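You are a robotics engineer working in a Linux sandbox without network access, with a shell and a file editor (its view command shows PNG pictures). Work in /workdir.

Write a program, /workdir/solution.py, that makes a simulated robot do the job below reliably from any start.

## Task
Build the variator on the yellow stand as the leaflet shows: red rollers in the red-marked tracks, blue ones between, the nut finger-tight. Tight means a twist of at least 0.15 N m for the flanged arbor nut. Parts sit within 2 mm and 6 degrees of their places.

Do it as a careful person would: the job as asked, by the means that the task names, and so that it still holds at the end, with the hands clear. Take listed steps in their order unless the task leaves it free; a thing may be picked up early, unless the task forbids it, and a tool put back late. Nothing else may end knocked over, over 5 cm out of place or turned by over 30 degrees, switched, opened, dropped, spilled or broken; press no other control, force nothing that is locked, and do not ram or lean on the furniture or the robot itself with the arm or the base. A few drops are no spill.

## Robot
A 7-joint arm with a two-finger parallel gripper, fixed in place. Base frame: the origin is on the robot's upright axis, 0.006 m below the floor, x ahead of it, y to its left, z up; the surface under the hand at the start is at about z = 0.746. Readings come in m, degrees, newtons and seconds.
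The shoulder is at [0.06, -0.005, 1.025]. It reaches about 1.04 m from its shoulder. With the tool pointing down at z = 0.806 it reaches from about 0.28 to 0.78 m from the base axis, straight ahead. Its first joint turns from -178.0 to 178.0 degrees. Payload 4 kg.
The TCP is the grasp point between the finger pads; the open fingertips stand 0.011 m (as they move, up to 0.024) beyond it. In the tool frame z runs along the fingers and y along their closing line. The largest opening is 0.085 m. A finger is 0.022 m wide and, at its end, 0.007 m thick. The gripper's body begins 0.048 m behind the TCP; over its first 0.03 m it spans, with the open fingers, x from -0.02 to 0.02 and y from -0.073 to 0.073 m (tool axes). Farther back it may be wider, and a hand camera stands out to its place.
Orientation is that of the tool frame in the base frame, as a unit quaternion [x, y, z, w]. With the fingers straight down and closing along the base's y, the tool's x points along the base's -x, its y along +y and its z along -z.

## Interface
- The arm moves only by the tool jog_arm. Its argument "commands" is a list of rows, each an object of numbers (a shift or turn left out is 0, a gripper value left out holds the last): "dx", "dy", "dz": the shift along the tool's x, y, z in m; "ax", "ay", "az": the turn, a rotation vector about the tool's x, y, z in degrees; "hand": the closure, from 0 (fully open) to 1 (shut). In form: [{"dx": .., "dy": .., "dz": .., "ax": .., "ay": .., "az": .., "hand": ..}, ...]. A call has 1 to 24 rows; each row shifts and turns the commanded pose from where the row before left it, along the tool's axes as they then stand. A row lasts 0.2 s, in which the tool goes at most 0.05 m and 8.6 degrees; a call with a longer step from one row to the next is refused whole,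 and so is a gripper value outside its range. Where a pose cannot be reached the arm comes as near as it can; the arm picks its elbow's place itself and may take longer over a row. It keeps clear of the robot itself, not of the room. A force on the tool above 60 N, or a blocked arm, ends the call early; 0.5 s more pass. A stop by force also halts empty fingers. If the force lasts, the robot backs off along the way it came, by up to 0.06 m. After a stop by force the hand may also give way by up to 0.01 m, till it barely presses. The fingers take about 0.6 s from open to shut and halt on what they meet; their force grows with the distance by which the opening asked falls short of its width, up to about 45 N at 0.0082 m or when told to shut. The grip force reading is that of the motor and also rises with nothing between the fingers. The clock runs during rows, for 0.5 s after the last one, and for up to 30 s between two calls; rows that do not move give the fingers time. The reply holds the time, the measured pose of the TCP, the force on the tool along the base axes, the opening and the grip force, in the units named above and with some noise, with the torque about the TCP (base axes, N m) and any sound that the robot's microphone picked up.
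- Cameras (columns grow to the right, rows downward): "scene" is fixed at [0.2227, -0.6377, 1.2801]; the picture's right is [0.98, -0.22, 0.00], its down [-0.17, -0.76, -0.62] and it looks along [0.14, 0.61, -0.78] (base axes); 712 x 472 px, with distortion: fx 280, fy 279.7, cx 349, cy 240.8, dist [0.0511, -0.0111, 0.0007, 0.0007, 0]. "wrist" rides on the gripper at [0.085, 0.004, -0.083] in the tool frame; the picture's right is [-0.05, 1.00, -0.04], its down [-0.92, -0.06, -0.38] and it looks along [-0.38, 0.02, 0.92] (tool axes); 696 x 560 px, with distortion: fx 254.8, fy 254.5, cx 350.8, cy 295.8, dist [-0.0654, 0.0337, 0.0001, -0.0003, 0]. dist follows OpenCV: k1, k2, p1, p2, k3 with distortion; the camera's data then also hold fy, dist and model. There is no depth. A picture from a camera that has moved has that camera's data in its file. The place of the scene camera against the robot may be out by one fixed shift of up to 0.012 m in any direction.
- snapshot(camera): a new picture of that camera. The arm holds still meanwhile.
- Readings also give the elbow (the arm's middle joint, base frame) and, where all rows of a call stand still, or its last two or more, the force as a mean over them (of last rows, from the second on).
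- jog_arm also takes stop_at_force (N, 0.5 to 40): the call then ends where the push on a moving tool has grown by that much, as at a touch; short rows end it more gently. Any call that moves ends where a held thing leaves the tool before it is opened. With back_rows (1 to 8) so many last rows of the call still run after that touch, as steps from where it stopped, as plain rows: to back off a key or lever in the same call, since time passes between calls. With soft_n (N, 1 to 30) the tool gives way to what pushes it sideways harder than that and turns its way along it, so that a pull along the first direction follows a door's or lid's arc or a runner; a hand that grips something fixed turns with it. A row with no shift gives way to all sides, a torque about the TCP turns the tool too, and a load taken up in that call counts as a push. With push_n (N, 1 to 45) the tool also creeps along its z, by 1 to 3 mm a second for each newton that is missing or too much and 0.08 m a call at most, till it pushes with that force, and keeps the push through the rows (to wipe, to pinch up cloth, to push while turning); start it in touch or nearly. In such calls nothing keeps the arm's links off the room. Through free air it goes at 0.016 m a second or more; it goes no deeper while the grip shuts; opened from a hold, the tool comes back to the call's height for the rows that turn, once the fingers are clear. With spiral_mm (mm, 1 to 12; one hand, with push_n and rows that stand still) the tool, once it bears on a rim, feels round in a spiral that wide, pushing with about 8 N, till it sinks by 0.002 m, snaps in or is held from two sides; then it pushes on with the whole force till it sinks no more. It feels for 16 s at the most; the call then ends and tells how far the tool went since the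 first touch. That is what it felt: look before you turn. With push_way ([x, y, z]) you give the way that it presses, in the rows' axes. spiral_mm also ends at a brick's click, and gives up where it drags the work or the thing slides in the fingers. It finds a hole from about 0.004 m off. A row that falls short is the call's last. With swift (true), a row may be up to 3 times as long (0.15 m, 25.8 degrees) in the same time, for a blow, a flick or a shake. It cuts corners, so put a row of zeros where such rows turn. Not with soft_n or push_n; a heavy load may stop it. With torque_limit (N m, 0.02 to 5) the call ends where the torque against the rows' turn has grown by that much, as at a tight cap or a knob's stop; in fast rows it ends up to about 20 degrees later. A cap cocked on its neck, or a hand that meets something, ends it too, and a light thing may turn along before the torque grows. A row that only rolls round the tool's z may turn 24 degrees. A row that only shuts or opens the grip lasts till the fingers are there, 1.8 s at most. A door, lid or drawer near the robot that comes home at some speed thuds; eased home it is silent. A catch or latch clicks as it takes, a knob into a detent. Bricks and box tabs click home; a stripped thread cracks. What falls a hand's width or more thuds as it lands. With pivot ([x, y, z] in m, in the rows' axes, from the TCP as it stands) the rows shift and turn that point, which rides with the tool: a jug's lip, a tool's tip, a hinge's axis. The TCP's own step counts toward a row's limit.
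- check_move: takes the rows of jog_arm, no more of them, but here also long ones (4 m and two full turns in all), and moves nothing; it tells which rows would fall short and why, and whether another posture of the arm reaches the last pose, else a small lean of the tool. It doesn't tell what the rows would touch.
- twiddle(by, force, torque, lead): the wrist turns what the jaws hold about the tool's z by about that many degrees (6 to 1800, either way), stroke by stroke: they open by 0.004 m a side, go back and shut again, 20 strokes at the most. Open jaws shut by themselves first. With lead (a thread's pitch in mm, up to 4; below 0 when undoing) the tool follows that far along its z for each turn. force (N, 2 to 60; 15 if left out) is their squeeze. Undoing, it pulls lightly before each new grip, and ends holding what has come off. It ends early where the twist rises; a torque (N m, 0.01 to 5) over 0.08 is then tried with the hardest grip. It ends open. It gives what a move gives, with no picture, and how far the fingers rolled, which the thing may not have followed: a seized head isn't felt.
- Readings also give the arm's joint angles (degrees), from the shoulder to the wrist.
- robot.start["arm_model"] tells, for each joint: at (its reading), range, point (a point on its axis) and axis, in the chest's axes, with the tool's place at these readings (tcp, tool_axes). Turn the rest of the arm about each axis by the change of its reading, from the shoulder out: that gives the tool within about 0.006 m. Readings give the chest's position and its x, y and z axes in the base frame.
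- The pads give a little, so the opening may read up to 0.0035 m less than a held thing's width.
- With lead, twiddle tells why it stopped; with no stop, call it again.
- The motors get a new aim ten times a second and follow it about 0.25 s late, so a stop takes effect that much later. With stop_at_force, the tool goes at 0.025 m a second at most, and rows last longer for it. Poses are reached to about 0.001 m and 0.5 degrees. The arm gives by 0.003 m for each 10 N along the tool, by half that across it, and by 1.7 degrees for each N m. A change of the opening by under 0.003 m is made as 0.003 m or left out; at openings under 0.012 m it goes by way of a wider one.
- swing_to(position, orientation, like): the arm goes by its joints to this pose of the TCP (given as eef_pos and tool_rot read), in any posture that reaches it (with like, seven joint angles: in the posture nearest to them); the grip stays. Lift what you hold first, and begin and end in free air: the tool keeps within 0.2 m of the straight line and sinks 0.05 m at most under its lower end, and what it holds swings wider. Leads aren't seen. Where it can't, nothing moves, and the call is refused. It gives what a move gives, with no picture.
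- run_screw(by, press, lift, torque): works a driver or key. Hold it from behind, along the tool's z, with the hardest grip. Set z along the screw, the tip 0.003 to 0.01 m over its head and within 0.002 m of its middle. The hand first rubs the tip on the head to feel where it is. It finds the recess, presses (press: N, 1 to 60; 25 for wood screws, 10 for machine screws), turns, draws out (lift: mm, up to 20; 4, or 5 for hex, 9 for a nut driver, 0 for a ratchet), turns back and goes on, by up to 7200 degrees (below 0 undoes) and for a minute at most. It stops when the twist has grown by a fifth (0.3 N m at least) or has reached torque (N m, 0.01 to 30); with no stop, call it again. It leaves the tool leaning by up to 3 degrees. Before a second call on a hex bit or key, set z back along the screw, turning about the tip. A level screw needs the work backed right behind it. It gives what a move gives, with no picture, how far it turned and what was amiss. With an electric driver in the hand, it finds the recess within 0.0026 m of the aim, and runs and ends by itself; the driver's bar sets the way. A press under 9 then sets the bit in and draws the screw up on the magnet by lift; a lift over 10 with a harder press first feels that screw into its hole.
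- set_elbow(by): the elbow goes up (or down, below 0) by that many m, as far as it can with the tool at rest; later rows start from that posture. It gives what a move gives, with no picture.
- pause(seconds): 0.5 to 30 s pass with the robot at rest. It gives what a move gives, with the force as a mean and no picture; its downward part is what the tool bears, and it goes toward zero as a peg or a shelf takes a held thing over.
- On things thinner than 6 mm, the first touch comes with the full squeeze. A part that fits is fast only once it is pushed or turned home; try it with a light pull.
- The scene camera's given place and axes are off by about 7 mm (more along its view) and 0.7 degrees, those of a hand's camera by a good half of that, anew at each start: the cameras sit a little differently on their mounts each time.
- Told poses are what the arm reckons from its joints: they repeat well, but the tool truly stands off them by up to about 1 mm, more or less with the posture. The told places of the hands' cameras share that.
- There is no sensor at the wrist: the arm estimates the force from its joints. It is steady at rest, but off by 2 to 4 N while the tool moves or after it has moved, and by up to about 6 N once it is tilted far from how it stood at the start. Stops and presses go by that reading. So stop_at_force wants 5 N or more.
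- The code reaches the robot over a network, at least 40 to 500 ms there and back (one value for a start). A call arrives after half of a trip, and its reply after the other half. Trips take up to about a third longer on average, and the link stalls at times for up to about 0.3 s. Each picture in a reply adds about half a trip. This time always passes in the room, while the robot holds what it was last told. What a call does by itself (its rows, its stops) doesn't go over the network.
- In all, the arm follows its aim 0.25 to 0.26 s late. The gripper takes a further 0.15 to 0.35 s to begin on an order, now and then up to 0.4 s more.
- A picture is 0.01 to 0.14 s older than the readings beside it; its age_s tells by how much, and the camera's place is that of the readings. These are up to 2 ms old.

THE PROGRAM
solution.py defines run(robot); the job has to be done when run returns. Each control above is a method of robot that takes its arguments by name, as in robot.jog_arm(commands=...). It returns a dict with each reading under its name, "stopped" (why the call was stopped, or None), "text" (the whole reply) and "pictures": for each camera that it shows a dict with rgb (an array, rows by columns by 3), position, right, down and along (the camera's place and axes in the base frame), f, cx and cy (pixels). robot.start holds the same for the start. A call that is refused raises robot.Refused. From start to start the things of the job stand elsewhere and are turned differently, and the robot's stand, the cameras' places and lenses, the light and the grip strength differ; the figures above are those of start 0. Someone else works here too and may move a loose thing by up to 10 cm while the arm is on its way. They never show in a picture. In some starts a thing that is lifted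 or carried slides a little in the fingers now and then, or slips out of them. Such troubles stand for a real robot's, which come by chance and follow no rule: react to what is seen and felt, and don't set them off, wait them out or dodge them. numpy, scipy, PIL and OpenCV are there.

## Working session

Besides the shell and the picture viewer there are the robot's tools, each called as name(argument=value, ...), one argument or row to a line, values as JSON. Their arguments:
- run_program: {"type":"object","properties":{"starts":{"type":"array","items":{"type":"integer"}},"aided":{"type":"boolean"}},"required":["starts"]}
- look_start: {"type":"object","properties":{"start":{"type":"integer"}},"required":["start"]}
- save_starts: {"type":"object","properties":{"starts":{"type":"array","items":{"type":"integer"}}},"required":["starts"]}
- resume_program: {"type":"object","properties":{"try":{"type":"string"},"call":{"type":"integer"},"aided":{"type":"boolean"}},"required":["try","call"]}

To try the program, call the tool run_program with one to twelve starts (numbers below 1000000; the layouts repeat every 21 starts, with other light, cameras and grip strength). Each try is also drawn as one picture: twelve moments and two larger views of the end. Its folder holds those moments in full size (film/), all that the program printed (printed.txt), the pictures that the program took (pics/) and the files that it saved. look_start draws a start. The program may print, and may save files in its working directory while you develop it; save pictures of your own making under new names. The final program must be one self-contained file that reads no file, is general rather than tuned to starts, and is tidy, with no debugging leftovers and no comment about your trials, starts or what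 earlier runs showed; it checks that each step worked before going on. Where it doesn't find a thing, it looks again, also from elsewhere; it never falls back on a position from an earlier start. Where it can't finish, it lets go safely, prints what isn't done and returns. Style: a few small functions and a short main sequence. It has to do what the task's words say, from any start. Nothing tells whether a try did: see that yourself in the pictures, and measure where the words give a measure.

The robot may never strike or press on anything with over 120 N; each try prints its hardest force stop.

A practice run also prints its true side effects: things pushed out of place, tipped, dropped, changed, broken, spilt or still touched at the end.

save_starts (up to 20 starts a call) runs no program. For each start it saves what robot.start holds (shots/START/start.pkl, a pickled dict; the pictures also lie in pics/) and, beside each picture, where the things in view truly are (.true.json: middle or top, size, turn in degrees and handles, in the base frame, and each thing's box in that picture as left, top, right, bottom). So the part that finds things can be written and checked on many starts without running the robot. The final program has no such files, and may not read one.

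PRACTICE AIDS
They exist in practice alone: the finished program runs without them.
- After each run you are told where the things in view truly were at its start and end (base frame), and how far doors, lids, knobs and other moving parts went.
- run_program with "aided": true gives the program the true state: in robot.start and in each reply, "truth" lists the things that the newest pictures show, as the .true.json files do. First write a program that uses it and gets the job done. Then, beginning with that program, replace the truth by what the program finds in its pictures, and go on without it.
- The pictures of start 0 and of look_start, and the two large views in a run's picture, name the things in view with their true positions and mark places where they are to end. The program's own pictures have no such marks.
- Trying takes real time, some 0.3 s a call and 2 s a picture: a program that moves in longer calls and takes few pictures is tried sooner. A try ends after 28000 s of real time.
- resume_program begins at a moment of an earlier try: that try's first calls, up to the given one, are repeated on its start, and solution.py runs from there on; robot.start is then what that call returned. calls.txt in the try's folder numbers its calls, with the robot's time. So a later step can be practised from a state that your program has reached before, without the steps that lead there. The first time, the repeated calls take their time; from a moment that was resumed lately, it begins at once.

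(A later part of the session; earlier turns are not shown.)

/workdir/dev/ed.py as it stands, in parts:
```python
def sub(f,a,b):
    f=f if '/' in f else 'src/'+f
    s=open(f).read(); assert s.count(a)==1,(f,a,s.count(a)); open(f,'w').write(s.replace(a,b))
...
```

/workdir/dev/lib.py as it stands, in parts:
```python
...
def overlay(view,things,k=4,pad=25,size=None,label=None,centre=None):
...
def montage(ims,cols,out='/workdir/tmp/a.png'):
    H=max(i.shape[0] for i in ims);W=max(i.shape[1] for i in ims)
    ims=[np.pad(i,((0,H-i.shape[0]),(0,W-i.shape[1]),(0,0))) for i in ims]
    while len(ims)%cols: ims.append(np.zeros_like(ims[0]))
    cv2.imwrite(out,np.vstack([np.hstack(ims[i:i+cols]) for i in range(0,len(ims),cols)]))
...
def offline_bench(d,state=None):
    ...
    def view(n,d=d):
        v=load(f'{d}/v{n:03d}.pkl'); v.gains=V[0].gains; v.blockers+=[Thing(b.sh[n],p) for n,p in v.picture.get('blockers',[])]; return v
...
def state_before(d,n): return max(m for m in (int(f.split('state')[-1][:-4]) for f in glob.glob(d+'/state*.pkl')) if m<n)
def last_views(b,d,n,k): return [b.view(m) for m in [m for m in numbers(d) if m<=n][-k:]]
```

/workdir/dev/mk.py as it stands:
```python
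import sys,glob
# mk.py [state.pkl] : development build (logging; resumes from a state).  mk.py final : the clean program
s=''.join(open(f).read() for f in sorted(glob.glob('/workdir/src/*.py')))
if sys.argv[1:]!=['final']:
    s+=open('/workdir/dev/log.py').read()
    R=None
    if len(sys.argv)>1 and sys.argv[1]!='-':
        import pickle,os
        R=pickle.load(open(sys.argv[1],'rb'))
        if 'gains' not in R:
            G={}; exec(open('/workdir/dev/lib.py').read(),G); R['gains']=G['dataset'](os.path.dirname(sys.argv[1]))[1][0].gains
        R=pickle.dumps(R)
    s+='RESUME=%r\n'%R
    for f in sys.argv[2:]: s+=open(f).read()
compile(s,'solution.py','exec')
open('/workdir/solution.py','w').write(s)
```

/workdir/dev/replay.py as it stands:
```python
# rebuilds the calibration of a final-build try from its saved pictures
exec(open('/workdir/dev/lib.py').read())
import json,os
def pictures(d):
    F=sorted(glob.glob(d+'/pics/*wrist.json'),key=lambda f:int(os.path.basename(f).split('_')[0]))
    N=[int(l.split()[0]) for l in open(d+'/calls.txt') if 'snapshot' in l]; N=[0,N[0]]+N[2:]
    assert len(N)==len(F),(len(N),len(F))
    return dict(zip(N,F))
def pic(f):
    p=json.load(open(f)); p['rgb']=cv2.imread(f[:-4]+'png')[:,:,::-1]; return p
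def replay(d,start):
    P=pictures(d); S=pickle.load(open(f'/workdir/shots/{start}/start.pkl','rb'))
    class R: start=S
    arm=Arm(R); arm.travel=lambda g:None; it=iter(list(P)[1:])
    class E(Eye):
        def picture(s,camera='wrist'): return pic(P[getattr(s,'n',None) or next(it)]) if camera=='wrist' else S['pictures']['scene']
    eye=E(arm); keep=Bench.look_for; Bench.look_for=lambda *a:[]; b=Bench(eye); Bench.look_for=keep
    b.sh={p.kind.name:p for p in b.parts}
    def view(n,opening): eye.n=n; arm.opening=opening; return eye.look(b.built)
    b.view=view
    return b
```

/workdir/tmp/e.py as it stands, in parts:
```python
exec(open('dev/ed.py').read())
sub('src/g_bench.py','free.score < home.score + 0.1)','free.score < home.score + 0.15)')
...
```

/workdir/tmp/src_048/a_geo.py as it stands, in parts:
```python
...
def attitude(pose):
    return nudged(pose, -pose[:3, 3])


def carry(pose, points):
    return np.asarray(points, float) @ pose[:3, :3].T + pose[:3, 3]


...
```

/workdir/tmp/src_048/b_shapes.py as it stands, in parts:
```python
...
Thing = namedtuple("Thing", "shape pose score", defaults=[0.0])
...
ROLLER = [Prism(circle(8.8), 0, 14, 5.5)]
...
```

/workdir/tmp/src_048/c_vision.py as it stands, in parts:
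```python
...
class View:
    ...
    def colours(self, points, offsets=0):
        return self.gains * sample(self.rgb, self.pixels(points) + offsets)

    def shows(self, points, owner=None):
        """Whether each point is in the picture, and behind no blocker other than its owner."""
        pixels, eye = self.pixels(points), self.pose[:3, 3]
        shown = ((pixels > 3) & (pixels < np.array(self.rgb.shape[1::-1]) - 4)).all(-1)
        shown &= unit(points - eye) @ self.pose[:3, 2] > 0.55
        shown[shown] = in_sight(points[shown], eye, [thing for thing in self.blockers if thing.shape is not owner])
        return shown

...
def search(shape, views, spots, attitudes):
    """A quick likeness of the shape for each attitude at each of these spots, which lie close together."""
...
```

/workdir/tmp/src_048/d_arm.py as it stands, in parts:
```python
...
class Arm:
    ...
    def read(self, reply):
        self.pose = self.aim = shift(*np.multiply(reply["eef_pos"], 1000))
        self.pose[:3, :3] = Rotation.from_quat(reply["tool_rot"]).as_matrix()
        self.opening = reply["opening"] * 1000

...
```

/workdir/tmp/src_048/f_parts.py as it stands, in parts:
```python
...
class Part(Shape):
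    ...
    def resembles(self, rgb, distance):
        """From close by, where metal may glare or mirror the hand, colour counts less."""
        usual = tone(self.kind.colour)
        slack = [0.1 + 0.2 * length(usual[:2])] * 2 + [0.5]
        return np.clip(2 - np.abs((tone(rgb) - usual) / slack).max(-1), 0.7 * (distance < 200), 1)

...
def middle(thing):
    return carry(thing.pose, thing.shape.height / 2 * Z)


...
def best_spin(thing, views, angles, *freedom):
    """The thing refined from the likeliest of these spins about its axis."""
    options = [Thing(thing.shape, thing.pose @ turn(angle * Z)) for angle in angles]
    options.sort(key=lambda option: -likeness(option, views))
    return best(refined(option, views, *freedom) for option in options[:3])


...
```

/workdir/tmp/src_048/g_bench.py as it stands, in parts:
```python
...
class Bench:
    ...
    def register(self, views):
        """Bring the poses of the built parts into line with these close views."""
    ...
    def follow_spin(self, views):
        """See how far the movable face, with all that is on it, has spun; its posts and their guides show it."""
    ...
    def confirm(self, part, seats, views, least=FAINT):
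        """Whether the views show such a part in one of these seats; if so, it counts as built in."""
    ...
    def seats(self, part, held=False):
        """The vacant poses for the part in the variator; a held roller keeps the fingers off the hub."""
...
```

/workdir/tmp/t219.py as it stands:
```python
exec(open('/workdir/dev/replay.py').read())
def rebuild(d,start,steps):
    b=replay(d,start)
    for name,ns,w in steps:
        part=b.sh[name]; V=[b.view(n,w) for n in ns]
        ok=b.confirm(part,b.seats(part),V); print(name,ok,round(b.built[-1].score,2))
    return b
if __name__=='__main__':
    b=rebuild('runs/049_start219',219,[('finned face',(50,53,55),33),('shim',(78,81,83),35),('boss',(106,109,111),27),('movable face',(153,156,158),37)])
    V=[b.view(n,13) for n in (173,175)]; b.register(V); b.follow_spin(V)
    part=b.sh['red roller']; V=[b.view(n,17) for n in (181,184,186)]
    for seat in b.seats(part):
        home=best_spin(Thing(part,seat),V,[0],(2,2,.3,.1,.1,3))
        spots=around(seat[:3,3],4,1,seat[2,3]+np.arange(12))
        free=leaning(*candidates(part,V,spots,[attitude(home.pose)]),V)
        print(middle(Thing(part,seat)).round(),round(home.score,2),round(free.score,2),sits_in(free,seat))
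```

```bash
cd /workdir; python3 - <<'EOF'
import glob,re,collections,numpy as np
P=collections.defaultdict(list);N=collections.defaultdict(list)
for f in glob.glob('runs/03[3-9]*/log.txt')+glob.glob('runs/04[0-3]*/log.txt'):
    k=None
    for l in open(f):
        if 'ATTEMPT' in l: k=' '.join(l.split()[2:])
        m=re.search(r'(  confirm|NOT CONFIRMED) \[.*?\] ([-\d. ]+)',l)
        if m:
            s=[float(x) for x in m[2].split()]
            if 'NOT' in m[1]: N[k+' NOT']+=s
            else: P[k].append(s[-1]); N[k]+=s[:-1]
for k in P: print(k,len(P[k]),sorted(P[k])[:6],'| neg',sorted(N[k])[-6:],'| NOT',sorted(N[k+' NOT'])[-6:])
EOF
grep -n "def confirm" -A14 src/g_bench.py; grep -n "def best_spin" -B3 -A14 src/f_parts.py
```

```text
finned face 40 [0.77, 0.77, 0.77, 0.77, 0.77, 0.78] | neg [] | NOT []
shim 39 [0.65, 0.67, 0.69, 0.73, 0.73, 0.74] | neg [] | NOT []
boss 40 [0.78, 0.79, 0.8, 0.83, 0.84, 0.85] | neg [] | NOT []
movable face 40 [0.89, 0.92, 0.93, 0.94, 0.94, 0.95] | neg [] | NOT []
red roller 120 [0.46, 0.47, 0.47, 0.48, 0.49, 0.49] | neg [0.28, 0.28, 0.28, 0.28, 0.3, 0.31] | NOT []
blue roller 119 [0.45, 0.45, 0.45, 0.47, 0.47, 0.48] | neg [0.2, 0.2, 0.25, 0.25, 0.28, 0.28] | NOT [-0.0, -0.0, -0.0, -0.0, -0.0, -0.0]
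ramp plate 40 [0.65, 0.68, 0.73, 0.73, 0.76, 0.76] | neg [] | NOT [0.34]
slide guide 119 [0.78, 0.83, 0.84, 0.86, 0.86, 0.87] | neg [0.19, 0.19, 0.2, 0.2, 0.24, 0.24] | NOT [0.17, 0.49, 0.54, 0.71, 0.82, 0.84]
collar 40 [0.55, 0.56, 0.57, 0.6, 0.61, 0.62] | neg [] | NOT [0.7]
washer 39 [0.62, 0.66, 0.68, 0.7, 0.71, 0.72] | neg [] | NOT [0.31, 0.4, 0.41]
nut 76 [0.96, 0.97, 0.97, 0.98, 0.99, 0.99] | neg [] | NOT [0.17]
188:    def confirm(self, part, seats, views, least=FAINT):
189-        """Whether the views show such a part in one of these seats; if so, it counts as built in."""
190-        angles = range(0, part.kind.period if part.kind.name in ("movable face", "nut") else 1, 5)
191-        for seat in seats:
192-            home = best_spin(Thing(part, seat), views, angles, (2, 2, 0.3, 0.1, 0.1, 3))
193-            spots = around(seat[:3, 3], 4, 1, seat[2, 3] + np.arange(12))
194-            free = leaning(*candidates(part, views, spots, [attitude(home.pose)]), views)
195-            if home.score > least and (sits_in(free, seat) or free.score < home.score + 0.15):
196-                self.add(home, views)
197-                return True
198-            self.note([free], CREDIBLE)
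199-        return False
200-
201-    def seats(self, part, held=False):
202-        """The vacant poses for the part in the variator; a held roller keeps the fingers off the hub."""
105-    return max(things, key=lambda thing: thing.score)
106-
107-
108:def best_spin(thing, views, angles, *freedom):
109-    """The thing refined from the likeliest of these spins about its axis."""
110-    options = [Thing(thing.shape, thing.pose @ turn(angle * Z)) for angle in angles]
111-    options.sort(key=lambda option: -likeness(option, views))
112-    return best(refined(option, views, *freedom) for option in options[:3])
113-
114-
115-def leaning(thing, views):
116-    """The thing fitted to the pictures, free to lean."""
117-    return refined(refined(thing, views, LOOSE), views, LOOSE)
118-
119-
120-def pinpoint(thing, views, rests):
121-    """The pose of a part that lies about there, in one of these rests."""
122-    part, options = thing.shape, []
```

```bash
cd /workdir; python3 - <<'EOF'
exec(open('dev/ed.py').read())
sub('f_parts.py','''def pinpoint(thing, views, rests):''','''def seated(part, seat, views):
    """The part fitted to the pictures in this seat.

    The edges of a track's mark resemble a roller's, so a roller also has to show its colour from all sides.
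    """
    angles = range(0, part.kind.period if part.kind.name in ("movable face", "nut") else 1, 5)
    home = best_spin(Thing(part, seat), views, angles, (2, 2, 0.3, 0.1, 0.1, 3))
    if part.kind.prisms is not ROLLER:
        return home
    core = middle(home) + carry(attitude(home.pose), list(product((-3.5, 0, 3.5), repeat=3)))
    coloured = [(part.resembles(view.colours(core), np.inf) > 0.5) | ~view.shows(core, part) for view in views]
    return home._replace(score=home.score + (np.all(coloured, 0).mean() - 0.5) / 2)


def pinpoint(thing, views, rests):''')
sub('g_bench.py','''        angles = range(0, part.kind.period if part.kind.name in ("movable face", "nut") else 1, 5)
        for seat in seats:
            home = best_spin(Thing(part, seat), views, angles, (2, 2, 0.3, 0.1, 0.1, 3))
''','''        homes = [(seated(part, seat, views), seat) for seat in seats]
        for home, seat in sorted(homes, key=lambda pair: -pair[0].score):
''')
EOF
cat > dev/confirm_test.py <<'EOF'
exec(open('/workdir/dev/lib.py').read())
import re
cv2.setNumThreads(1)
i,n=int(sys.argv[1]),int(sys.argv[2])
for d in sorted(glob.glob('/workdir/runs/03[3-9]_*')+glob.glob('/workdir/runs/04[03]_*'))[::-1][i::n]:
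    kind=None; seek=False
    for l in open(d+'/log.txt'):
        if 'ATTEMPT' in l: kind=' '.join(l.split()[2:])
        if ' SEEK' in l: seek=True
        if ' insert' in l: seek=False
        if kind and ('roller' in kind or 'guide' in kind) and not seek and ('  confirm' in l or 'NOT CONF' in l):
            m=int(re.match(r'\[(\d+)\]',l)[1])
            try: b=offline_bench(d,state_before(d,m))
            except Exception as e: continue
            V=last_views(b,d,m,3); part=b.sh[kind]; b.built=list(V[-1].blockers[1:])
            S=sorted((round(float(seated(part,s,V).score),2) for s in b.seats(part)[::1+('roller' in kind)]),reverse=True)
            r=b.confirm(part,b.seats(part),V)
            print(d[-12:],m,kind,'SAME' if r==('NOT' not in l) else 'DIFF',r,S,flush=True)
EOF
(timeout 560 python3 dev/confirm_test.py 0 2 > tmp/ct0.txt 2>&1 &  timeout 560 python3 dev/confirm_test.py 1 2 > tmp/ct1.txt 2>&1; wait); cat tmp/ct[01].txt | wc -l; grep -v SAME tmp/ct[01].txt | head; python3 - <<'EOF'
import ast
for col in ('red','blue','guide'):
    L=[ast.literal_eval(l[l.index('['):]) for i in (0,1) for l in open(f'/workdir/tmp/ct{i}.txt') if col in l and 'True' in l]
    print(col,len(L),sorted(x[0] for x in L)[:6],sorted(y for x in L for y in x[1:])[-6:])
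EOF
sed -i 's/home=best_spin(Thing(part,seat),V,\[0\],(2,2,.3,.1,.1,3))/home=seated(part,seat,V)/' tmp/t219.py; python3 tmp/t219.py | tail -6
```

```text
358
red 120 [0.64, 0.71, 0.72, 0.73, 0.74, 0.74] [0.02, 0.02, 0.03, 0.03, 0.03, 0.06]
blue 119 [0.66, 0.7, 0.7, 0.7, 0.7, 0.72] [-0.06, -0.05, -0.0, -0.0, 0.03, 0.03]
guide 116 [0.78, 0.83, 0.84, 0.86, 0.86, 0.88] [0.2, 0.21, 0.21, 0.23, 0.24, 0.92]
[ 566. -410.  810.] -0.22 0.08 False
[ 566. -410.  810.] -0.22 0.19 False
[ 587. -371.  810.] 0.11 0.19 False
[ 587. -371.  810.] 0.11 0.37 True
[ 543. -372.  810.] 0.8 0.56 True
[ 543. -372.  810.] 0.8 0.52 True
```

```bash
cd /workdir; grep -h guide tmp/ct[01].txt | grep -E ", 0\.92" ; grep -h False tmp/ct[01].txt; ls tmp/*163* 2>/dev/null; awk '{printf "%s", substr($4,1,2)=="sn"?"P":substr($4,1,1)}' runs/045_start163/calls.txt | cut -c1-330; echo;  grep snapshot runs/045_start163/calls.txt | awk '{printf "%s ", $1}' | cut -c1-420
```

```text
039_start151 479 slide guide SAME True [1.01, 0.92, 0.08]
040_start132 454 slide guide SAME False [0.49, 0.17, -0.13]
/033_start96 372 slide guide SAME False [0.84, 0.05, -0.01]
039_start151 451 slide guide SAME False [0.71, 0.06, -0.01]
PPPsPsPsPsPsPsPsPsPsPsPsPsPsjjPjjPjjjjjsjjjjjjsjjPjjPjjjjjsPjPjjjjjjPjjPjPjsjjPjjPjjjjjsPjPjjjjjjPjjPjPjsjjPjjPjjjjjsPjPjjjjjjjjjjjPjjPjPjsjjPjjPjjjjjsPjPjjjjjPjjPjPjsjjPjjPjjjjjsPjPjjjjjPjjPjPjjsPsPsPjsPsPsPsPsPsPsPsPsPsPsPsjjPjjPjjjjjsPjPjjjjjPjjPjPjsjjPjjPjjjjjsPjPjjjjjPjjPjPjsjjPjjPjjjjjsPjPjjjjjPjjPjPjsjjPjjPjjjjjsjsPsPsPsj

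1 2 3 5 7 9 11 13 15 17 19 21 23 25 27 31 34 50 53 60 62 69 72 74 79 82 89 91 98 101 103 108 111 118 120 132 135 137 142 145 152 154 160 163 165 170 173 180 182 188 191 193 197 199 201 204 206 208 210 212 214 216 218 220 222 224 228 231 238 240 246 249 251 256 259 266 268 274 277 279 284 287 294 296 302 305 307 312 315 324 326 328 332 335 342 344 350 353 355 360 363 372 374 376 379 381 383 385 387 389 391 393 395 397
```

```bash
cd /workdir; dev/lg 039_start151 | sed -n '/^\[42[0-9]\]/,/ATTEMPT collar/p' | cut -c1-190 | head -50; dev/lg 033_start96 | grep -A14 "NOT CONF" | cut -c1-190 | head -30
```

```text
[423] grasp slide guide 0.00 [ 275.8 -367. 10.9] r426 t0 truth[-161.8 189. -5.8] t0 | tilt -0 yaw 60 w 15.8 0s
[431] grasp slide guide 1.12 [ 275.6 -367.2 7.9] r426 t0 truth[0.4 0.8 0.2] t0 | tilt -0 yaw 59 w 15.8 0s
[440] register [ 0.1 0.3 -0.1]
[440] face [-0.1 -0.2 0.1] [-0. 0. 0.2] 0.50 err 0.1 spin 0.5
[443] insert [0.5]
[451] WEAK 1.02 [ 345. -410. 91.] t10
[451] NOT CONFIRMED [ 1.7 -0.4 0.3] -0.01 0.06 0.71 truth[-1.5 -0.9 3.1] t7 FREE 1.02 [-0.6 1.1 3.5] lean[ 9.9 -0.7] yaw1.1
[451] TROUBLE it does not lie in its seat
[451] ATTEMPT slide guide
[451] grasp slide guide 0.86 [ 110.8 -554.2 16.4] r557 t0 | tilt -0 yaw 61 w 15.8 0s
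[459] grasp slide guide 1.11 [ 114. -555.5 16.3] r558 t0 truth[ 0.2 0.5 -0.4] t0 | tilt -0 yaw 60 w 15.8 0s
[468] register [ 0.1 -0. 0.5]
[468] face [ 0.4 -0.2 0.2] [ 0. -0. -0.] 0.53 err 0.2 spin 0.5
[471] insert [-2.8]
[479] confirm [-0.5 -0. -0.3] 0.08 1.01 truth[ 0.8 -0.9 0.1] t0 
[479] ATTEMPT slide guide
[479] grasp slide guide 1.02 [ 345.2 -410.2 90.7] r500 t10 | tilt -1 yaw -14 w 15.8 0s
[487] grasp slide guide 0.92 [ 345.8 -410.3 90.8] r500 t0 truth[0.7 0. 0.1] t4 | tilt -0 yaw -17 w 15.8 0s
[496] register [ 0.1 -0.1 -0.5]
[496] face [ 0.3 0.1 -0. ] [-0. -0. -0.6] 0.51 err -0.3 spin -0.1
[499] insert [-1.8]
[507] confirm [-0.2 0.3 -0.2] 0.20 0.99 truth[ 0.1 -0.6 0.5] t0 
[507] ATTEMPT slide guide
[507] grasp slide guide 0.98 [ 251.3 -760.2 7.5] r784 t0 | tilt 15 yaw -22 w 11.3 0s
[515] grasp slide guide 1.10 [ 251. -760.3 7.3] r784 t0 truth[-0.1 -0. -0.5] t0 | tilt 15 yaw -21 w 11.3 0s
[519] TROUBLE it cannot be built in as it is held
[519] ATTEMPT slide guide
[519] LAY_DOWN
[526] grasp slide guide 0.00 [ 275.8 -367. 10.9] r426 t0 truth[ 43. -70.2 -76.8] t0 | tilt 0 yaw -30 w 15.8 0s
[534] grasp slide guide 0.99 [ 276.8 -366. 7.4] r426 t0 truth[ 1. -0.3 -0.3] t0 | tilt -0 yaw -31 w 15.8 0s
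[543] register [-0.4 -0. 0. ]
[543] face [-0.3 0.3 0.3] [-0. 0. -0.4] 0.82 err 0.1 spin -0.5
[546] insert [-2.6]
[554] confirm [ 0.8 0.5 -0.2] 1.08 truth[-0.5 0.2 0.2] t0 
[554] ATTEMPT collar
[372] NOT CONFIRMED [-1.6 0.4 0.4] -0.01 0.05 0.84 truth[ 1.5 -0.5 3.8] t7 FREE 1.04 [ 0. -0.2 2.9] lean[-6.4 1.2] yaw0.6
[372] TROUBLE it does not lie in its seat
[372] ATTEMPT slide guide
[372] SEEK
[380] look_for slide guide 62s MISSING
[387] look_for slide guide 64s MISSING
[403] look_for slide guide 256s MISSING
[403] NOT CONFIRMED [-1.4 0.8 0.5] 0.15 0.09 0.82 truth[ 1.3 -0.9 3.7] t7 FREE 0.92 [ 0.7 -0.1 3.4] lean[-5.8 -3.5] yaw0.8
[403] WEAK 0.86 [ 444. -503. 92.] t0
[403] grasp slide guide 0.86 [ 443.9 -503. 91.6] r633 t0 | tilt -0 yaw -29 w 15.9 0s
[410] grasp slide guide 1.02 [ 444. -502.4 91.2] r633 t0 truth[ 0.7 -0.9 -1.1] t7 | tilt -0 yaw -27 w 15.9 0s
[419] register [-0.1 0.3 0.1]
[419] face [-0.2 0.1 0.1] [-0. 0. 2.] 0.49 err 0.1 spin 0.2
[422] insert [-2.1]
[430] confirm [-0.4 0.1 -0.2] 0.04 0.14 1.01 truth[ 1.2 -0.3 1.2] t0 
[430] ATTEMPT slide guide
[430] grasp slide guide 0.89 [ 266.2 -657.1 16.1] r689 t0 | tilt 0 yaw -87 w 15.9 0s
[438] grasp slide guide 1.01 [ 266.4 -656.6 17.3] r689 t0 truth[ 0.6 -0.2 0.1] t0 | tilt -0 yaw -85 w 15.9 0s
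[447] register [ 0.3 -0.9 -0.3]
[447] face [ 0.3 0.1 -0.2] [0. 0. 0.1] 0.38 err 0.0 spin 0.3
[450] insert [-1.9]
[458] confirm [-0.3 0.1 -0. ] 1.01 truth[0.3 1. 1.5] t0 
```

```bash
cd /workdir; python3 - <<'EOF'
exec(open('dev/ed.py').read())
sub('f_parts.py','.mean() - 0.5) / 2)','.mean() - 0.7) / 2)')
EOF
cat > tmp/t163.py <<'EOF'
__name__='x'
exec(open('/workdir/tmp/t219.py').read())
b=rebuild('runs/045_start163',163,[('finned face',(69,72,74),33),('shim',(98,101,103),35),('boss',(132,135,137),27),('movable face',(160,163,165),37)])
V=[b.view(n,13) for n in (180,182)]; b.register(V); b.follow_spin(V)
part=b.sh['red roller']; V=[b.view(n,17) for n in (188,191,193)]
print([round(seated(part,s,V).score,2) for s in b.seats(part)])
print(b.confirm(part,b.seats(part),V), middle(b.built[-1]))
montage([overlay(v,[b.built[4],b.built[-1]],size=600,pad=5) for v in V],3)
EOF
python3 tmp/t163.py
```

```text
finned face True 0.81
shim True 0.7
boss True 0.94
movable face True 0.94
[np.float64(-0.24), np.float64(-0.22), np.float64(-0.11), np.float64(-0.11), np.float64(0.43), np.float64(0.43)]
True [ 515.33 -388.6   807.81]
```

View /workdir/tmp/a.png

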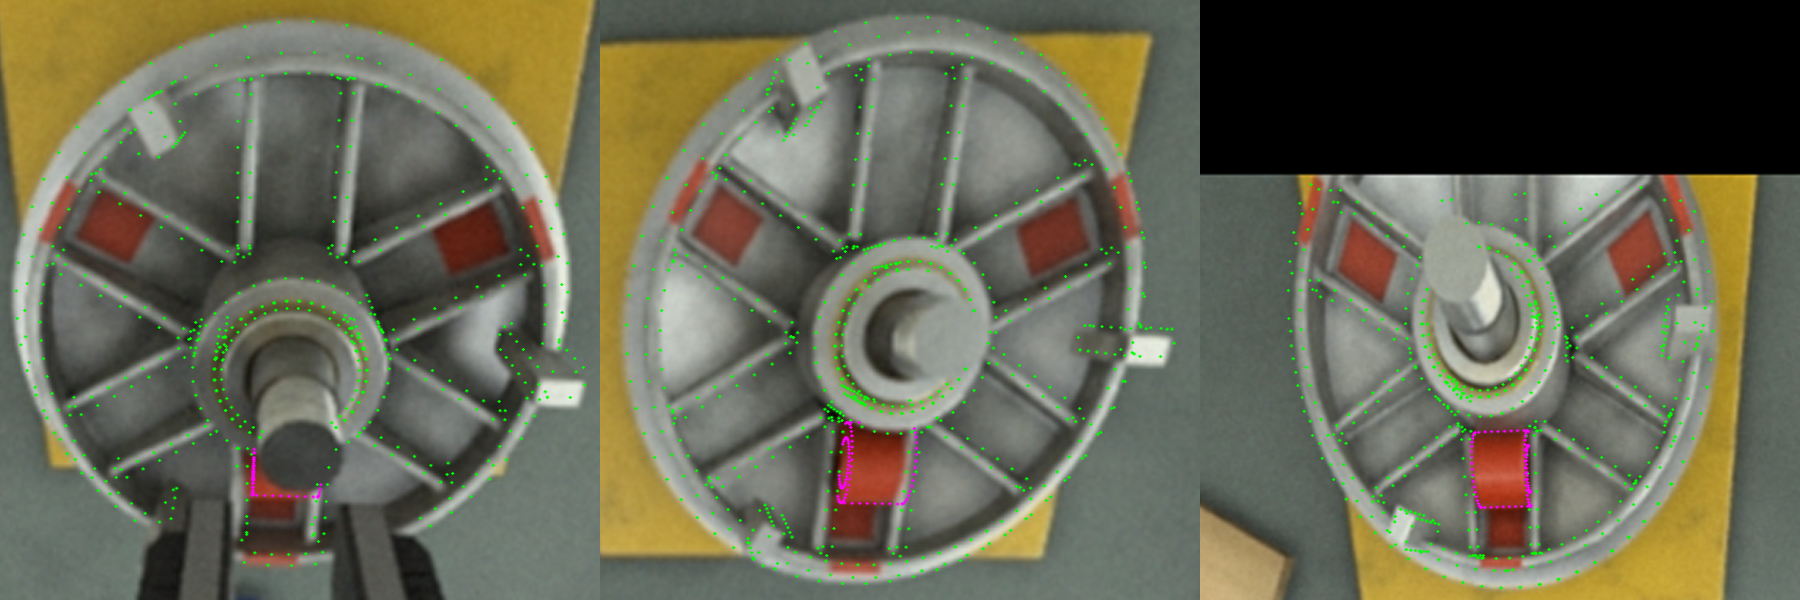

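```bash
cd /workdir; python3 dev/mk.py final; diff tmp/final_048.py solution.py; cp solution.py tmp/final_050.py; awk 'length>120' solution.py | wc -l; free -m | head -2
```

```text
787a788,801
> def seated(part, seat, views):
>     """The part fitted to the pictures in this seat.
> 
>     The edges of a track's mark resemble a roller's, so a roller also has to show its colour from all sides.
>     """
>     angles = range(0, part.kind.period if part.kind.name in ("movable face", "nut") else 1, 5)
>     home = best_spin(Thing(part, seat), views, angles, (2, 2, 0.3, 0.1, 0.1, 3))
>     if part.kind.prisms is not ROLLER:
>         return home
>     core = middle(home) + carry(attitude(home.pose), list(product((-3.5, 0, 3.5), repeat=3)))
>     coloured = [(part.resembles(view.colours(core), np.inf) > 0.5) | ~view.shows(core, part) for view in views]
>     return home._replace(score=home.score + (np.all(coloured, 0).mean() - 0.7) / 2)
> 
> 
1000,1002c1014,1015
<         angles = range(0, part.kind.period if part.kind.name in ("movable face", "nut") else 1, 5)
<         for seat in seats:
<             home = best_spin(Thing(part, seat), views, angles, (2, 2, 0.3, 0.1, 0.1, 3))
---
>         homes = [(seated(part, seat, views), seat) for seat in seats]
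>         for home, seat in sorted(homes, key=lambda pair: -pair[0].score):
0
               total        used        free      shared  buff/cache   available
Mem:            3984         398        3402          13         450        3586
```

run_program(
  starts=[219,212,214,221,222,223],
)

```text
start 219: the program ran to its end; ended at 1071 s after 519 calls; force stops 0; side effects: none; picture: runs/051_start219/film.png
truly, at the start (base frame, m): finned drive face middle [0.755, -0.1, 0.763], turned -64.0 degrees; brass shim middle [0.359, -0.41, 0.758], turned -138.0 degrees; long sliding boss middle [0.574, -0.131, 0.768], turned -4.0 degrees; movable drive face middle [0.664, -0.198, 0.768], turned 62.0 degrees; red weight roller middle [0.303, -0.439, 0.757], turned 95.0 degrees; blue weight roller middle [0.428, -0.575, 0.757], turned -115.0 degrees; red weight roller middle [0.454, -0.546, 0.757], turned 88.0 degrees; blue weight roller middle [0.457, -0.476, 0.757], turned -124.0 degrees; red weight roller middle [0.453, -0.618, 0.757], turned 76.0 degrees; blue weight roller middle [0.377, -0.531, 0.757], turned -114.0 degrees; notched ramp plate middle [0.652, -0.012, 0.765], turned -129.0 degrees; slide guide middle [0.467, -0.513, 0.755], turned -123.0 degrees; slide guide middle [0.406, -0.513, 0.755], turned -80.0 degrees; slide guide middle [0.344, -0.381, 0.755], turned 47.0 degrees; short spacer collar middle [0.336, -0.577, 0.754], turned 51.0 degrees; arbor washer middle [0.279, -0.52, 0.758], turned -127.0 degrees
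truly, at the end (base frame, m): finned drive face middle [0.566, -0.385, 0.776], turned -94.0 degrees; movable drive face middle [0.565, -0.385, 0.811], turned 2.0 degrees; notched ramp plate middle [0.566, -0.385, 0.827], turned -119.0 degrees; slide guide middle [0.544, -0.425, 0.826], turned -118.0 degrees; slide guide middle [0.61, -0.384, 0.826], turned 2.0 degrees; slide guide middle [0.542, -0.347, 0.826], turned 122.0 degrees; short spacer collar middle [0.565, -0.385, 0.839], turned 77.0 degrees; arbor washer middle [0.566, -0.386, 0.846], turned -99.0 degrees; flanged arbor nut middle [0.566, -0.385, 0.853], turned 91.0 degrees; variator arbor middle [0.566, -0.385, 0.799], turned -118.0 degrees; roller board middle [0.385, -0.521, 0.75], turned -126.0 degrees; variator leaflet middle [0.742, -0.513, 0.872], turned -127.0 degrees; pulley board middle [0.66, -0.104, 0.754], turned -133.0 degrees
The variator is built and its nut is tight.

start 212: the program ran to its end; ended at 1166 s after 576 calls; force stops 0; side effects: none; picture: runs/051_start212/film.png
truly, at the start (base frame, m): finned drive face middle [0.788, -0.136, 0.755], turned -102.0 degrees; brass shim middle [0.173, -0.446, 0.759], turned 29.0 degrees; long sliding boss middle [0.445, -0.222, 0.769], turned -133.0 degrees; movable drive face middle [0.539, -0.302, 0.769], turned -45.0 degrees; red weight roller middle [0.304, -0.563, 0.758], turned -133.0 degrees; blue weight roller middle [0.233, -0.639, 0.758], turned -140.0 degrees; red weight roller middle [0.244, -0.604, 0.758], turned -167.0 degrees; red weight roller middle [0.234, -0.487, 0.758], turned 174.0 degrees; blue weight roller middle [0.16, -0.555, 0.758], turned 23.0 degrees; notched ramp plate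 middle [0.568, -0.141, 0.766], turned -156.0 degrees; slide guide middle [0.254, -0.552, 0.756], turned 171.0 degrees; slide guide middle [0.188, -0.576, 0.756], turned 117.0 degrees; slide guide middle [0.291, -0.519, 0.756], turned -53.0 degrees; short spacer collar middle [0.103, -0.484, 0.755], turned 101.0 degrees; flanged arbor nut middle [0.145, -0.598, 0.756], turned 53.0 degrees; pulley board middle [0.586, -0.235, 0.755], turned -127.0 degrees
truly, at the end (base frame, m): finned drive face middle [0.407, -0.471, 0.778], turned -145.0 degrees; movable drive face middle [0.407, -0.471, 0.813], turned -16.0 degrees; notched ramp plate middle [0.407, -0.471, 0.829], turned -137.0 degrees; slide guide middle [0.374, -0.502, 0.828], turned -136.0 degrees; slide guide middle [0.397, -0.427, 0.828], turned 104.0 degrees; slide guide middle [0.45, -0.484, 0.828], turned -16.0 degrees; short spacer collar middle [0.407, -0.471, 0.841], turned 136.0 degrees; arbor washer middle [0.407, -0.471, 0.848], turned -100.0 degrees; flanged arbor nut middle [0.407, -0.471, 0.855], turned 10.0 degrees; variator arbor middle [0.407, -0.471, 0.801], turned -132.0 degrees; roller board middle [0.186, -0.561, 0.751], turned -133.0 degrees; variator leaflet middle [0.612, -0.586, 0.873], turned -139.0 degrees; pulley board middle [0.586, -0.235, 0.755], turned -127.0 degrees
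The nut is not in yet: it does not go in.
The variator is built and its nut is tight.

start 214: the program ran to its end; ended at 1165 s after 576 calls; force stops 0; side effects: none; picture: runs/051_start214/film.png
truly, at the start (base frame, m): finned drive face middle [0.733, -0.237, 0.757], turned 68.0 degrees; brass shim middle [0.196, -0.505, 0.752], turned -135.0 degrees; long sliding boss middle [0.498, -0.245, 0.762], turned 149.0 degrees; movable drive face middle [0.55, -0.362, 0.762], turned 151.0 degrees; red weight roller middle [0.19, -0.652, 0.751], turned 144.0 degrees; blue weight roller middle [0.261, -0.602, 0.751], turned 161.0 degrees; red weight roller middle [0.211, -0.612, 0.751], turned -114.0 degrees; blue weight roller middle [0.279, -0.666, 0.751], turned 133.0 degrees; red weight roller middle [0.232, -0.681, 0.751], turned 52.0 degrees; blue weight roller middle [0.291, -0.623, 0.751], turned -68.0 degrees; notched ramp plate middle [0.579, -0.108, 0.758], turned -129.0 degrees; slide guide middle [0.251, -0.76, 0.74], turned 173.0 degrees; slide guide middle [0.111, -0.554, 0.749], turned -23.0 degrees; slide guide middle [0.124, -0.567, 0.749], turned -143.0 degrees; short spacer collar middle [0.361, -0.586, 0.739], turned -34.0 degrees; arbor washer middle [0.096, -0.597, 0.752], turned 51.0 degrees
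truly, at the end (base frame, m): finned drive face middle [0.361, -0.452, 0.77], turned 30.0 degrees; movable drive face middle [0.361, -0.453, 0.805], turned 101.0 degrees; notched ramp plate middle [0.361, -0.452, 0.821], turned -138.0 degrees; slide guide middle [0.327, -0.482, 0.82], turned -139.0 degrees; slide guide middle [0.404, -0.467, 0.82], turned -19.0 degrees; slide guide middle [0.352, -0.409, 0.82], turned 101.0 degrees; short spacer collar middle [0.361, -0.452, 0.833], turned -26.0 degrees; arbor washer middle [0.361, -0.452, 0.84], turned 79.0 degrees; flanged arbor nut middle [0.361, -0.452, 0.847], turned -44.0 degrees; variator arbor middle [0.361, -0.452, 0.793], turned -131.0 degrees; pulley board middle [0.576, -0.198, 0.748], turned -139.0 degrees; roller board middle [0.199, -0.62, 0.744], turned -137.0 degrees; variator leaflet middle [0.545, -0.664, 0.866], turned -137.0 degrees
The slide guide is not in yet: it cannot be built in as it is held.
The slide guide is not in yet: it cannot be built in as it is held.
The variator is built and its nut is tight.

start 221: the program ran to its end; ended at 1922 s after 935 calls; force stops 0; side effects: none; picture: runs/051_start221/film.png
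truly, at the start (base frame, m): finned drive face middle [0.777, -0.103, 0.759], turned 57.0 degrees; brass shim middle [0.32, -0.427, 0.754], turned -139.0 degrees; long sliding boss middle [0.527, -0.161, 0.764], turned 24.0 degrees; movable drive face middle [0.624, -0.224, 0.764], turned 55.0 degrees; red weight roller middle [0.362, -0.584, 0.753], turned 54.0 degrees; blue weight roller middle [0.306, -0.54, 0.753], turned 68.0 degrees; red weight roller middle [0.401, -0.473, 0.753], turned 75.0 degrees; blue weight roller middle [0.422, -0.573, 0.753], turned 39.0 degrees; red weight roller middle [0.43, -0.528, 0.753], turned 93.0 degrees; blue weight roller middle [0.389, -0.613, 0.753], turned 139.0 degrees; notched ramp plate middle [0.613, -0.039, 0.761], turned 169.0 degrees; slide guide middle [0.363, -0.467, 0.751], turned 71.0 degrees; slide guide middle [0.355, -0.686, 0.751], turned 143.0 degrees; slide guide middle [0.369, -0.519, 0.751], turned 64.0 degrees; short spacer collar middle [0.279, -0.503, 0.75], turned 146.0 degrees; arbor washer middle [0.234, -0.531, 0.754], turned 49.0 degrees
truly, at the end (base frame, m): finned drive face middle [0.545, -0.388, 0.772], turned 27.0 degrees; movable drive face middle [0.544, -0.388, 0.807], turned -7.0 degrees; notched ramp plate middle [0.545, -0.388, 0.822], turned 113.0 degrees; slide guide middle [0.527, -0.348, 0.821], turned 113.0 degrees; slide guide middle [0.518, -0.423, 0.821], turned -127.0 degrees; slide guide middle [0.588, -0.393, 0.821], turned -7.0 degrees; short spacer collar middle [0.544, -0.388, 0.834], turned 172.0 degrees; arbor washer middle [0.544, -0.388, 0.841], turned 78.0 degrees; flanged arbor nut middle [0.545, -0.387, 0.849], turned -90.0 degrees; variator arbor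 middle [0.545, -0.387, 0.795], turned -119.0 degrees; roller board middle [0.341, -0.541, 0.746], turned -129.0 degrees; pulley board middle [0.621, -0.13, 0.75], turned -133.0 degrees; variator leaflet middle [0.765, -0.498, 0.868], turned -121.0 degrees
The red roller is not in yet: it slipped out of the fingers.
The red roller is not in yet: something is in the way of the fingers.
The red roller is not in yet: it cannot be built in as it is held.
The blue roller is not in yet: it slipped out of the fingers.
The blue roller is not in yet: it is not where it was seen.
The blue roller is not in yet: it cannot be built in as it is held.
The slide guide is not in yet: it slipped out of the fingers.
The slide guide is not in yet: it cannot be built in as it is held.
The slide guide is not in yet: it cannot be built in as it is held.
The nut is not in yet: it slipped out of the fingers.
The variator is built and its nut is tight.

start 222: the program ran to its end; ended at 1042 s after 398 calls; force stops 0; side effects: none; picture: runs/051_start222/film.png
truly, at the start (base frame, m): finned drive face middle [0.738, -0.315, 0.764], turned 116.0 degrees; brass shim middle [0.251, -0.525, 0.759], turned -140.0 degrees; long sliding boss middle [0.554, -0.347, 0.769], turned 47.0 degrees; movable drive face middle [0.633, -0.402, 0.769], turned -64.0 degrees; red weight roller middle [0.353, -0.673, 0.758], turned 143.0 degrees; blue weight roller middle [0.184, -0.663, 0.758], turned 84.0 degrees; red weight roller middle [0.191, -0.618, 0.758], turned 113.0 degrees; blue weight roller middle [0.316, -0.681, 0.758], turned -120.0 degrees; red weight roller middle [0.269, -0.564, 0.758], turned -77.0 degrees; blue weight roller middle [0.234, -0.671, 0.758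], turned 119.0 degrees; notched ramp plate middle [0.645, -0.214, 0.765], turned 87.0 degrees; slide guide middle [0.33, -0.588, 0.756], turned 62.0 degrees; slide guide middle [0.267, -0.657, 0.756], turned 23.0 degrees; slide guide middle [0.304, -0.729, 0.756], turned 150.0 degrees; short spacer collar middle [0.167, -0.572, 0.755], turned -159.0 degrees; arbor washer middle [0.145, -0.614, 0.759], turned 45.0 degrees
truly, at the end (base frame, m): finned drive face middle [0.451, -0.547, 0.778], turned 88.0 degrees; brass shim middle [0.451, -0.547, 0.793], turned -129.0 degrees; movable drive face middle [0.633, -0.402, 0.769], turned -64.0 degrees; red weight roller middle [0.353, -0.673, 0.758], turned 143.0 degrees; blue weight roller middle [0.184, -0.663, 0.758], turned 84.0 degrees; red weight roller middle [0.191, -0.618, 0.758], turned 113.0 degrees; blue weight roller middle [0.316, -0.681, 0.758], turned -120.0 degrees; red weight roller middle [0.269, -0.564, 0.758], turned -77.0 degrees; blue weight roller middle [0.234, -0.671, 0.758], turned 119.0 degrees; notched ramp plate middle [0.645, -0.214, 0.766], turned 87.0 degrees; slide guide middle [0.33, -0.588, 0.756], turned 62.0 degrees; slide guide middle [0.267, -0.657, 0.756], turned 23.0 degrees; slide guide middle [0.304, -0.729, 0.756], turned 150.0 degrees; short spacer collar middle [0.167, -0.572, 0.755], turned -159.0 degrees; arbor washer middle [0.145, -0.614, 0.759], turned 45.0 degrees; flanged arbor nut middle [0.212, -0.726, 0.756], turned 62.0 degrees
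The boss is not in yet: it is not where it was seen.
The boss is not in yet: it does not go in.
The boss is not in yet: it slipped out of the fingers.
The boss is not in yet: it is not where it was seen.
The boss is not in yet: it is not where it was seen.
Stopped (boss: it is not where it was seen). Not done: boss, movable face, red roller, blue roller, ramp plate, slide guide, collar, washer, nut, tightening.

start 223: the program ran to its end; ended at 1000 s after 519 calls; force stops 0; side effects: none; picture: runs/051_start223/film.png
truly, at the start (base frame, m): finned drive face middle [0.694, -0.225, 0.762], turned 75.0 degrees; brass shim middle [0.236, -0.536, 0.758], turned 55.0 degrees; long sliding boss middle [0.504, -0.221, 0.767], turned -153.0 degrees; movable drive face middle [0.616, -0.324, 0.767], turned 41.0 degrees; blue weight roller middle [0.307, -0.601, 0.757], turned -95.0 degrees; red weight roller middle [0.277, -0.733, 0.757], turned 57.0 degrees; notched ramp plate middle [0.591, -0.15, 0.764], turned 24.0 degrees; slide guide middle [0.179, -0.507, 0.747], turned -137.0 degrees; slide guide middle [0.277, -0.507, 0.747], turned 2.0 degrees; slide guide middle [0.398, -0.609, 0.747], turned 35.0 degrees; short spacer collar middle [0.23, -0.626, 0.755], turned -112.0 degrees; arbor washer middle [0.148, -0.628, 0.758], turned 63.0 degrees; flanged arbor nut middle [0.231, -0.701, 0.755], turned 13.0 degrees; roller board middle [0.246, -0.643, 0.751], turned -134.0 degrees
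truly, at the end (base frame, m): finned drive face middle [0.455, -0.493, 0.775], turned 42.0 degrees; movable drive face middle [0.455, -0.493, 0.808], turned -33.0 degrees; notched ramp plate middle [0.455, -0.493, 0.823], turned -32.0 degrees; slide guide middle [0.49, -0.515, 0.822], turned -32.0 degrees; slide guide middle [0.418, -0.512, 0.822], turned -152.0 degrees; slide guide middle [0.456, -0.451, 0.822], turned 88.0 degrees; short spacer collar middle [0.455, -0.493, 0.834], turned -83.0 degrees; arbor washer middle [0.455, -0.493, 0.84], turned 92.0 degrees; flanged arbor nut middle [0.455, -0.493, 0.847], turned 146.0 degrees; variator arbor middle [0.455, -0.493, 0.797], turned -139.0 degrees; roller board middle [0.246, -0.643, 0.751], turned -134.0 degrees; variator leaflet middle [0.669, -0.599, 0.873], turned -129.0 degrees; pulley board middle [0.606, -0.235, 0.754], turned -128.0 degrees
The variator is built and its nut is tight.
```

```bash
cd /workdir; awk '{printf "%s", substr($4,1,2)=="sn"?"P":substr($4,1,1)}' runs/051_start222/calls.txt | cut -c1-420; echo; grep snapshot runs/051_start222/calls.txt | awk '{printf "%s ", $1}' | cut -c1-600; ls runs/051_start222/film
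```

```text
PPPsPsPsPsPsPsPsPsPsPsPsPsPsjjPjjPjjjjjsPjPjjjjjjPjjPjPjsjjPjjPjjjjjsPjPjjjjjjjjjjjPjjPjPjsjjPjjPjjsPsPsPsjjPjjPjjjjjsPjPjjjjjjjjjjjjjjjjjjjjjjjjjjjjjjjjjjjsjjjjjjsjjPjjPjjjjjjsPsPsPjsPsPsPsPsPsPsPsPsPsPsPjsPsPsPjsPsPsPsPsPsPsPsPsPsPsPjsPsPsPjsPsPsPsPsPsPsPsPsPsPsPjsPsPsPjsPsPsPsPsPsPsPsPsPsPsPsjjPjjsPsPsPjsPsPsPsPsPsPsPsPsPsPsPjsPsPsPjsPsPsPsPsPsPsPsPsPsPsPsjjPjjPjjsPsPsPjsPsPsPsPsPsPsPsPsPsPsP

1 2 3 5 7 9 11 13 15 17 19 21 23 25 27 31 34 41 43 50 53 55 60 63 70 72 84 87 89 94 97 101 103 105 109 112 119 121 167 170 178 180 182 185 187 189 191 193 195 197 199 201 203 205 208 210 212 215 217 219 221 223 225 227 229 231 233 235 238 240 242 245 247 249 251 253 255 257 259 261 263 265 268 270 272 275 277 279 281 283 285 287 289 291 293 295 299 303 305 307 310 312 314 316 318 320 322 324 326 328 330 333 335 337 340 342 344 346 348 350 352 354 356 358 360 364 367 371 373 375 378 380 382 384 386 388 390 392 394 396 398 
00_0s.png
01_29s.png
02_56s.png
03_124s.png
04_157s.png
05_203s.png
06_253s.png
07_335s.png
08_471s.png
09_696s.png
10_880s.png
11_1042s.png
```

save_starts(
  starts=[222],
)

```text
shots/222: start.pkl, pics/000_scene.true.json, pics/000_wrist.true.json
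```

View /workdir/runs/051_start222/film.png

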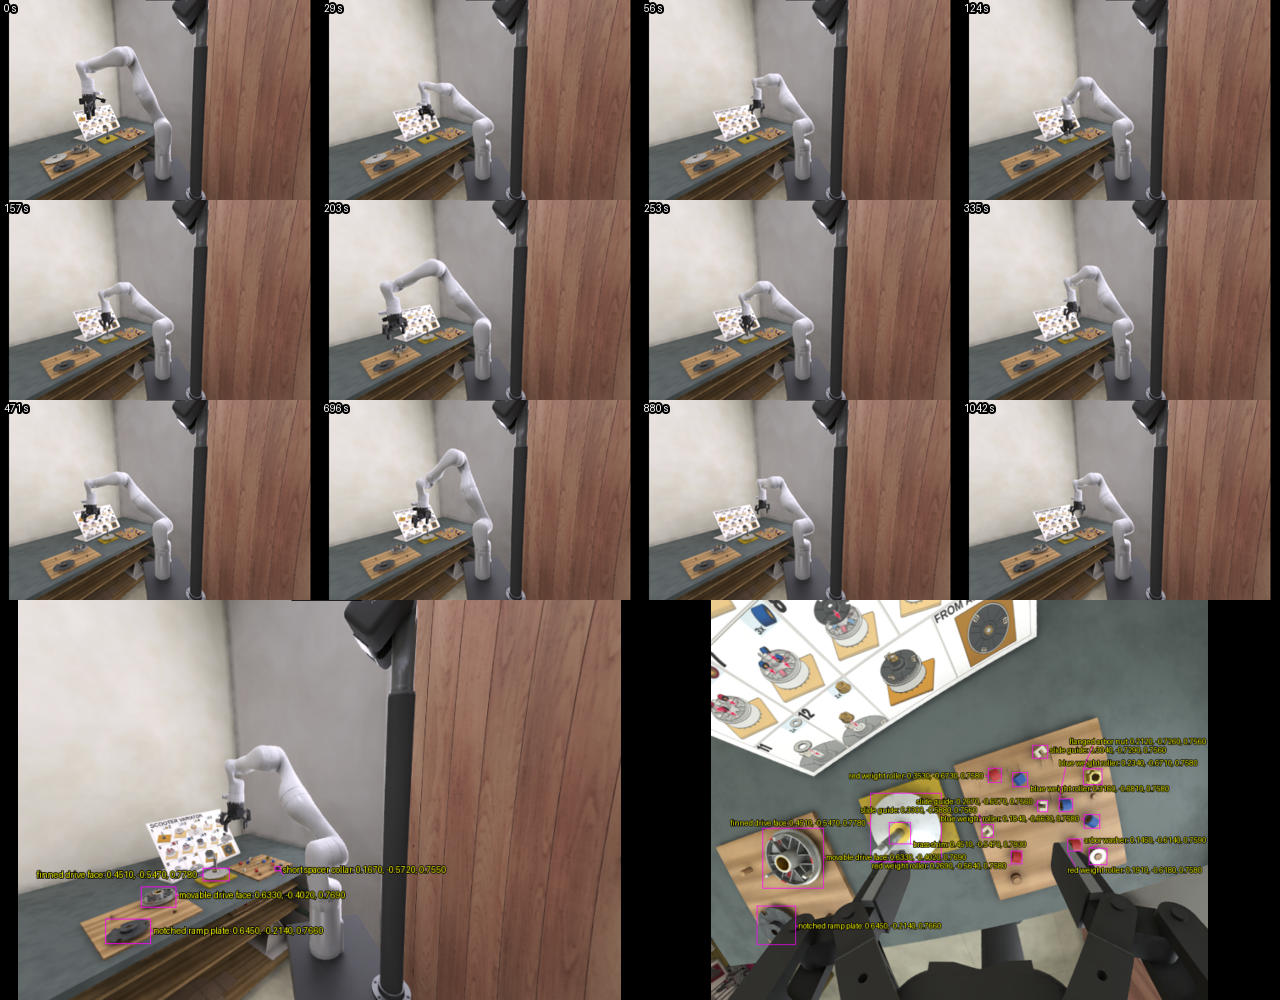

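```bash
cd /workdir; cat > tmp/t222.py <<'EOF'
exec(open('/workdir/dev/replay.py').read())
d='runs/051_start222'; P=pictures(d)
ims=[]
for n in map(int,sys.argv[1:]):
    im=cv2.imread(P[n][:-4]+'png'); cv2.putText(im,str(n),(5,20),0,.7,(0,0,255),2); ims.append(im)
montage(ims,3)
EOF
python3 tmp/t222.py 112 121 167 178 180 182; sed -n 155,180p runs/051_start222/calls.txt | cut -c1-100
```

```text
155 274.7 s jog_arm
156 275.9 s jog_arm
157 278.4 s swing_to
158 279.9 s jog_arm
159 282.5 s jog_arm
160 285.1 s jog_arm
161 286.3 s jog_arm
162 287.6 s jog_arm
163 289.4 s jog_arm
164 290.7 s swing_to
165 291.6 s jog_arm
166 293.0 s jog_arm
167 293.2 s snapshot
168 294.8 s jog_arm
169 296.5 s jog_arm
170 296.6 s snapshot
171 298.2 s jog_arm
172 300.2 s jog_arm
173 301.5 s jog_arm
174 302.7 s jog_arm
175 304.5 s jog_arm
176 306.3 s jog_arm
177 307.9 s swing_to
178 308.1 s snapshot
179 310.4 s swing_to
180 310.6 s snapshot
```

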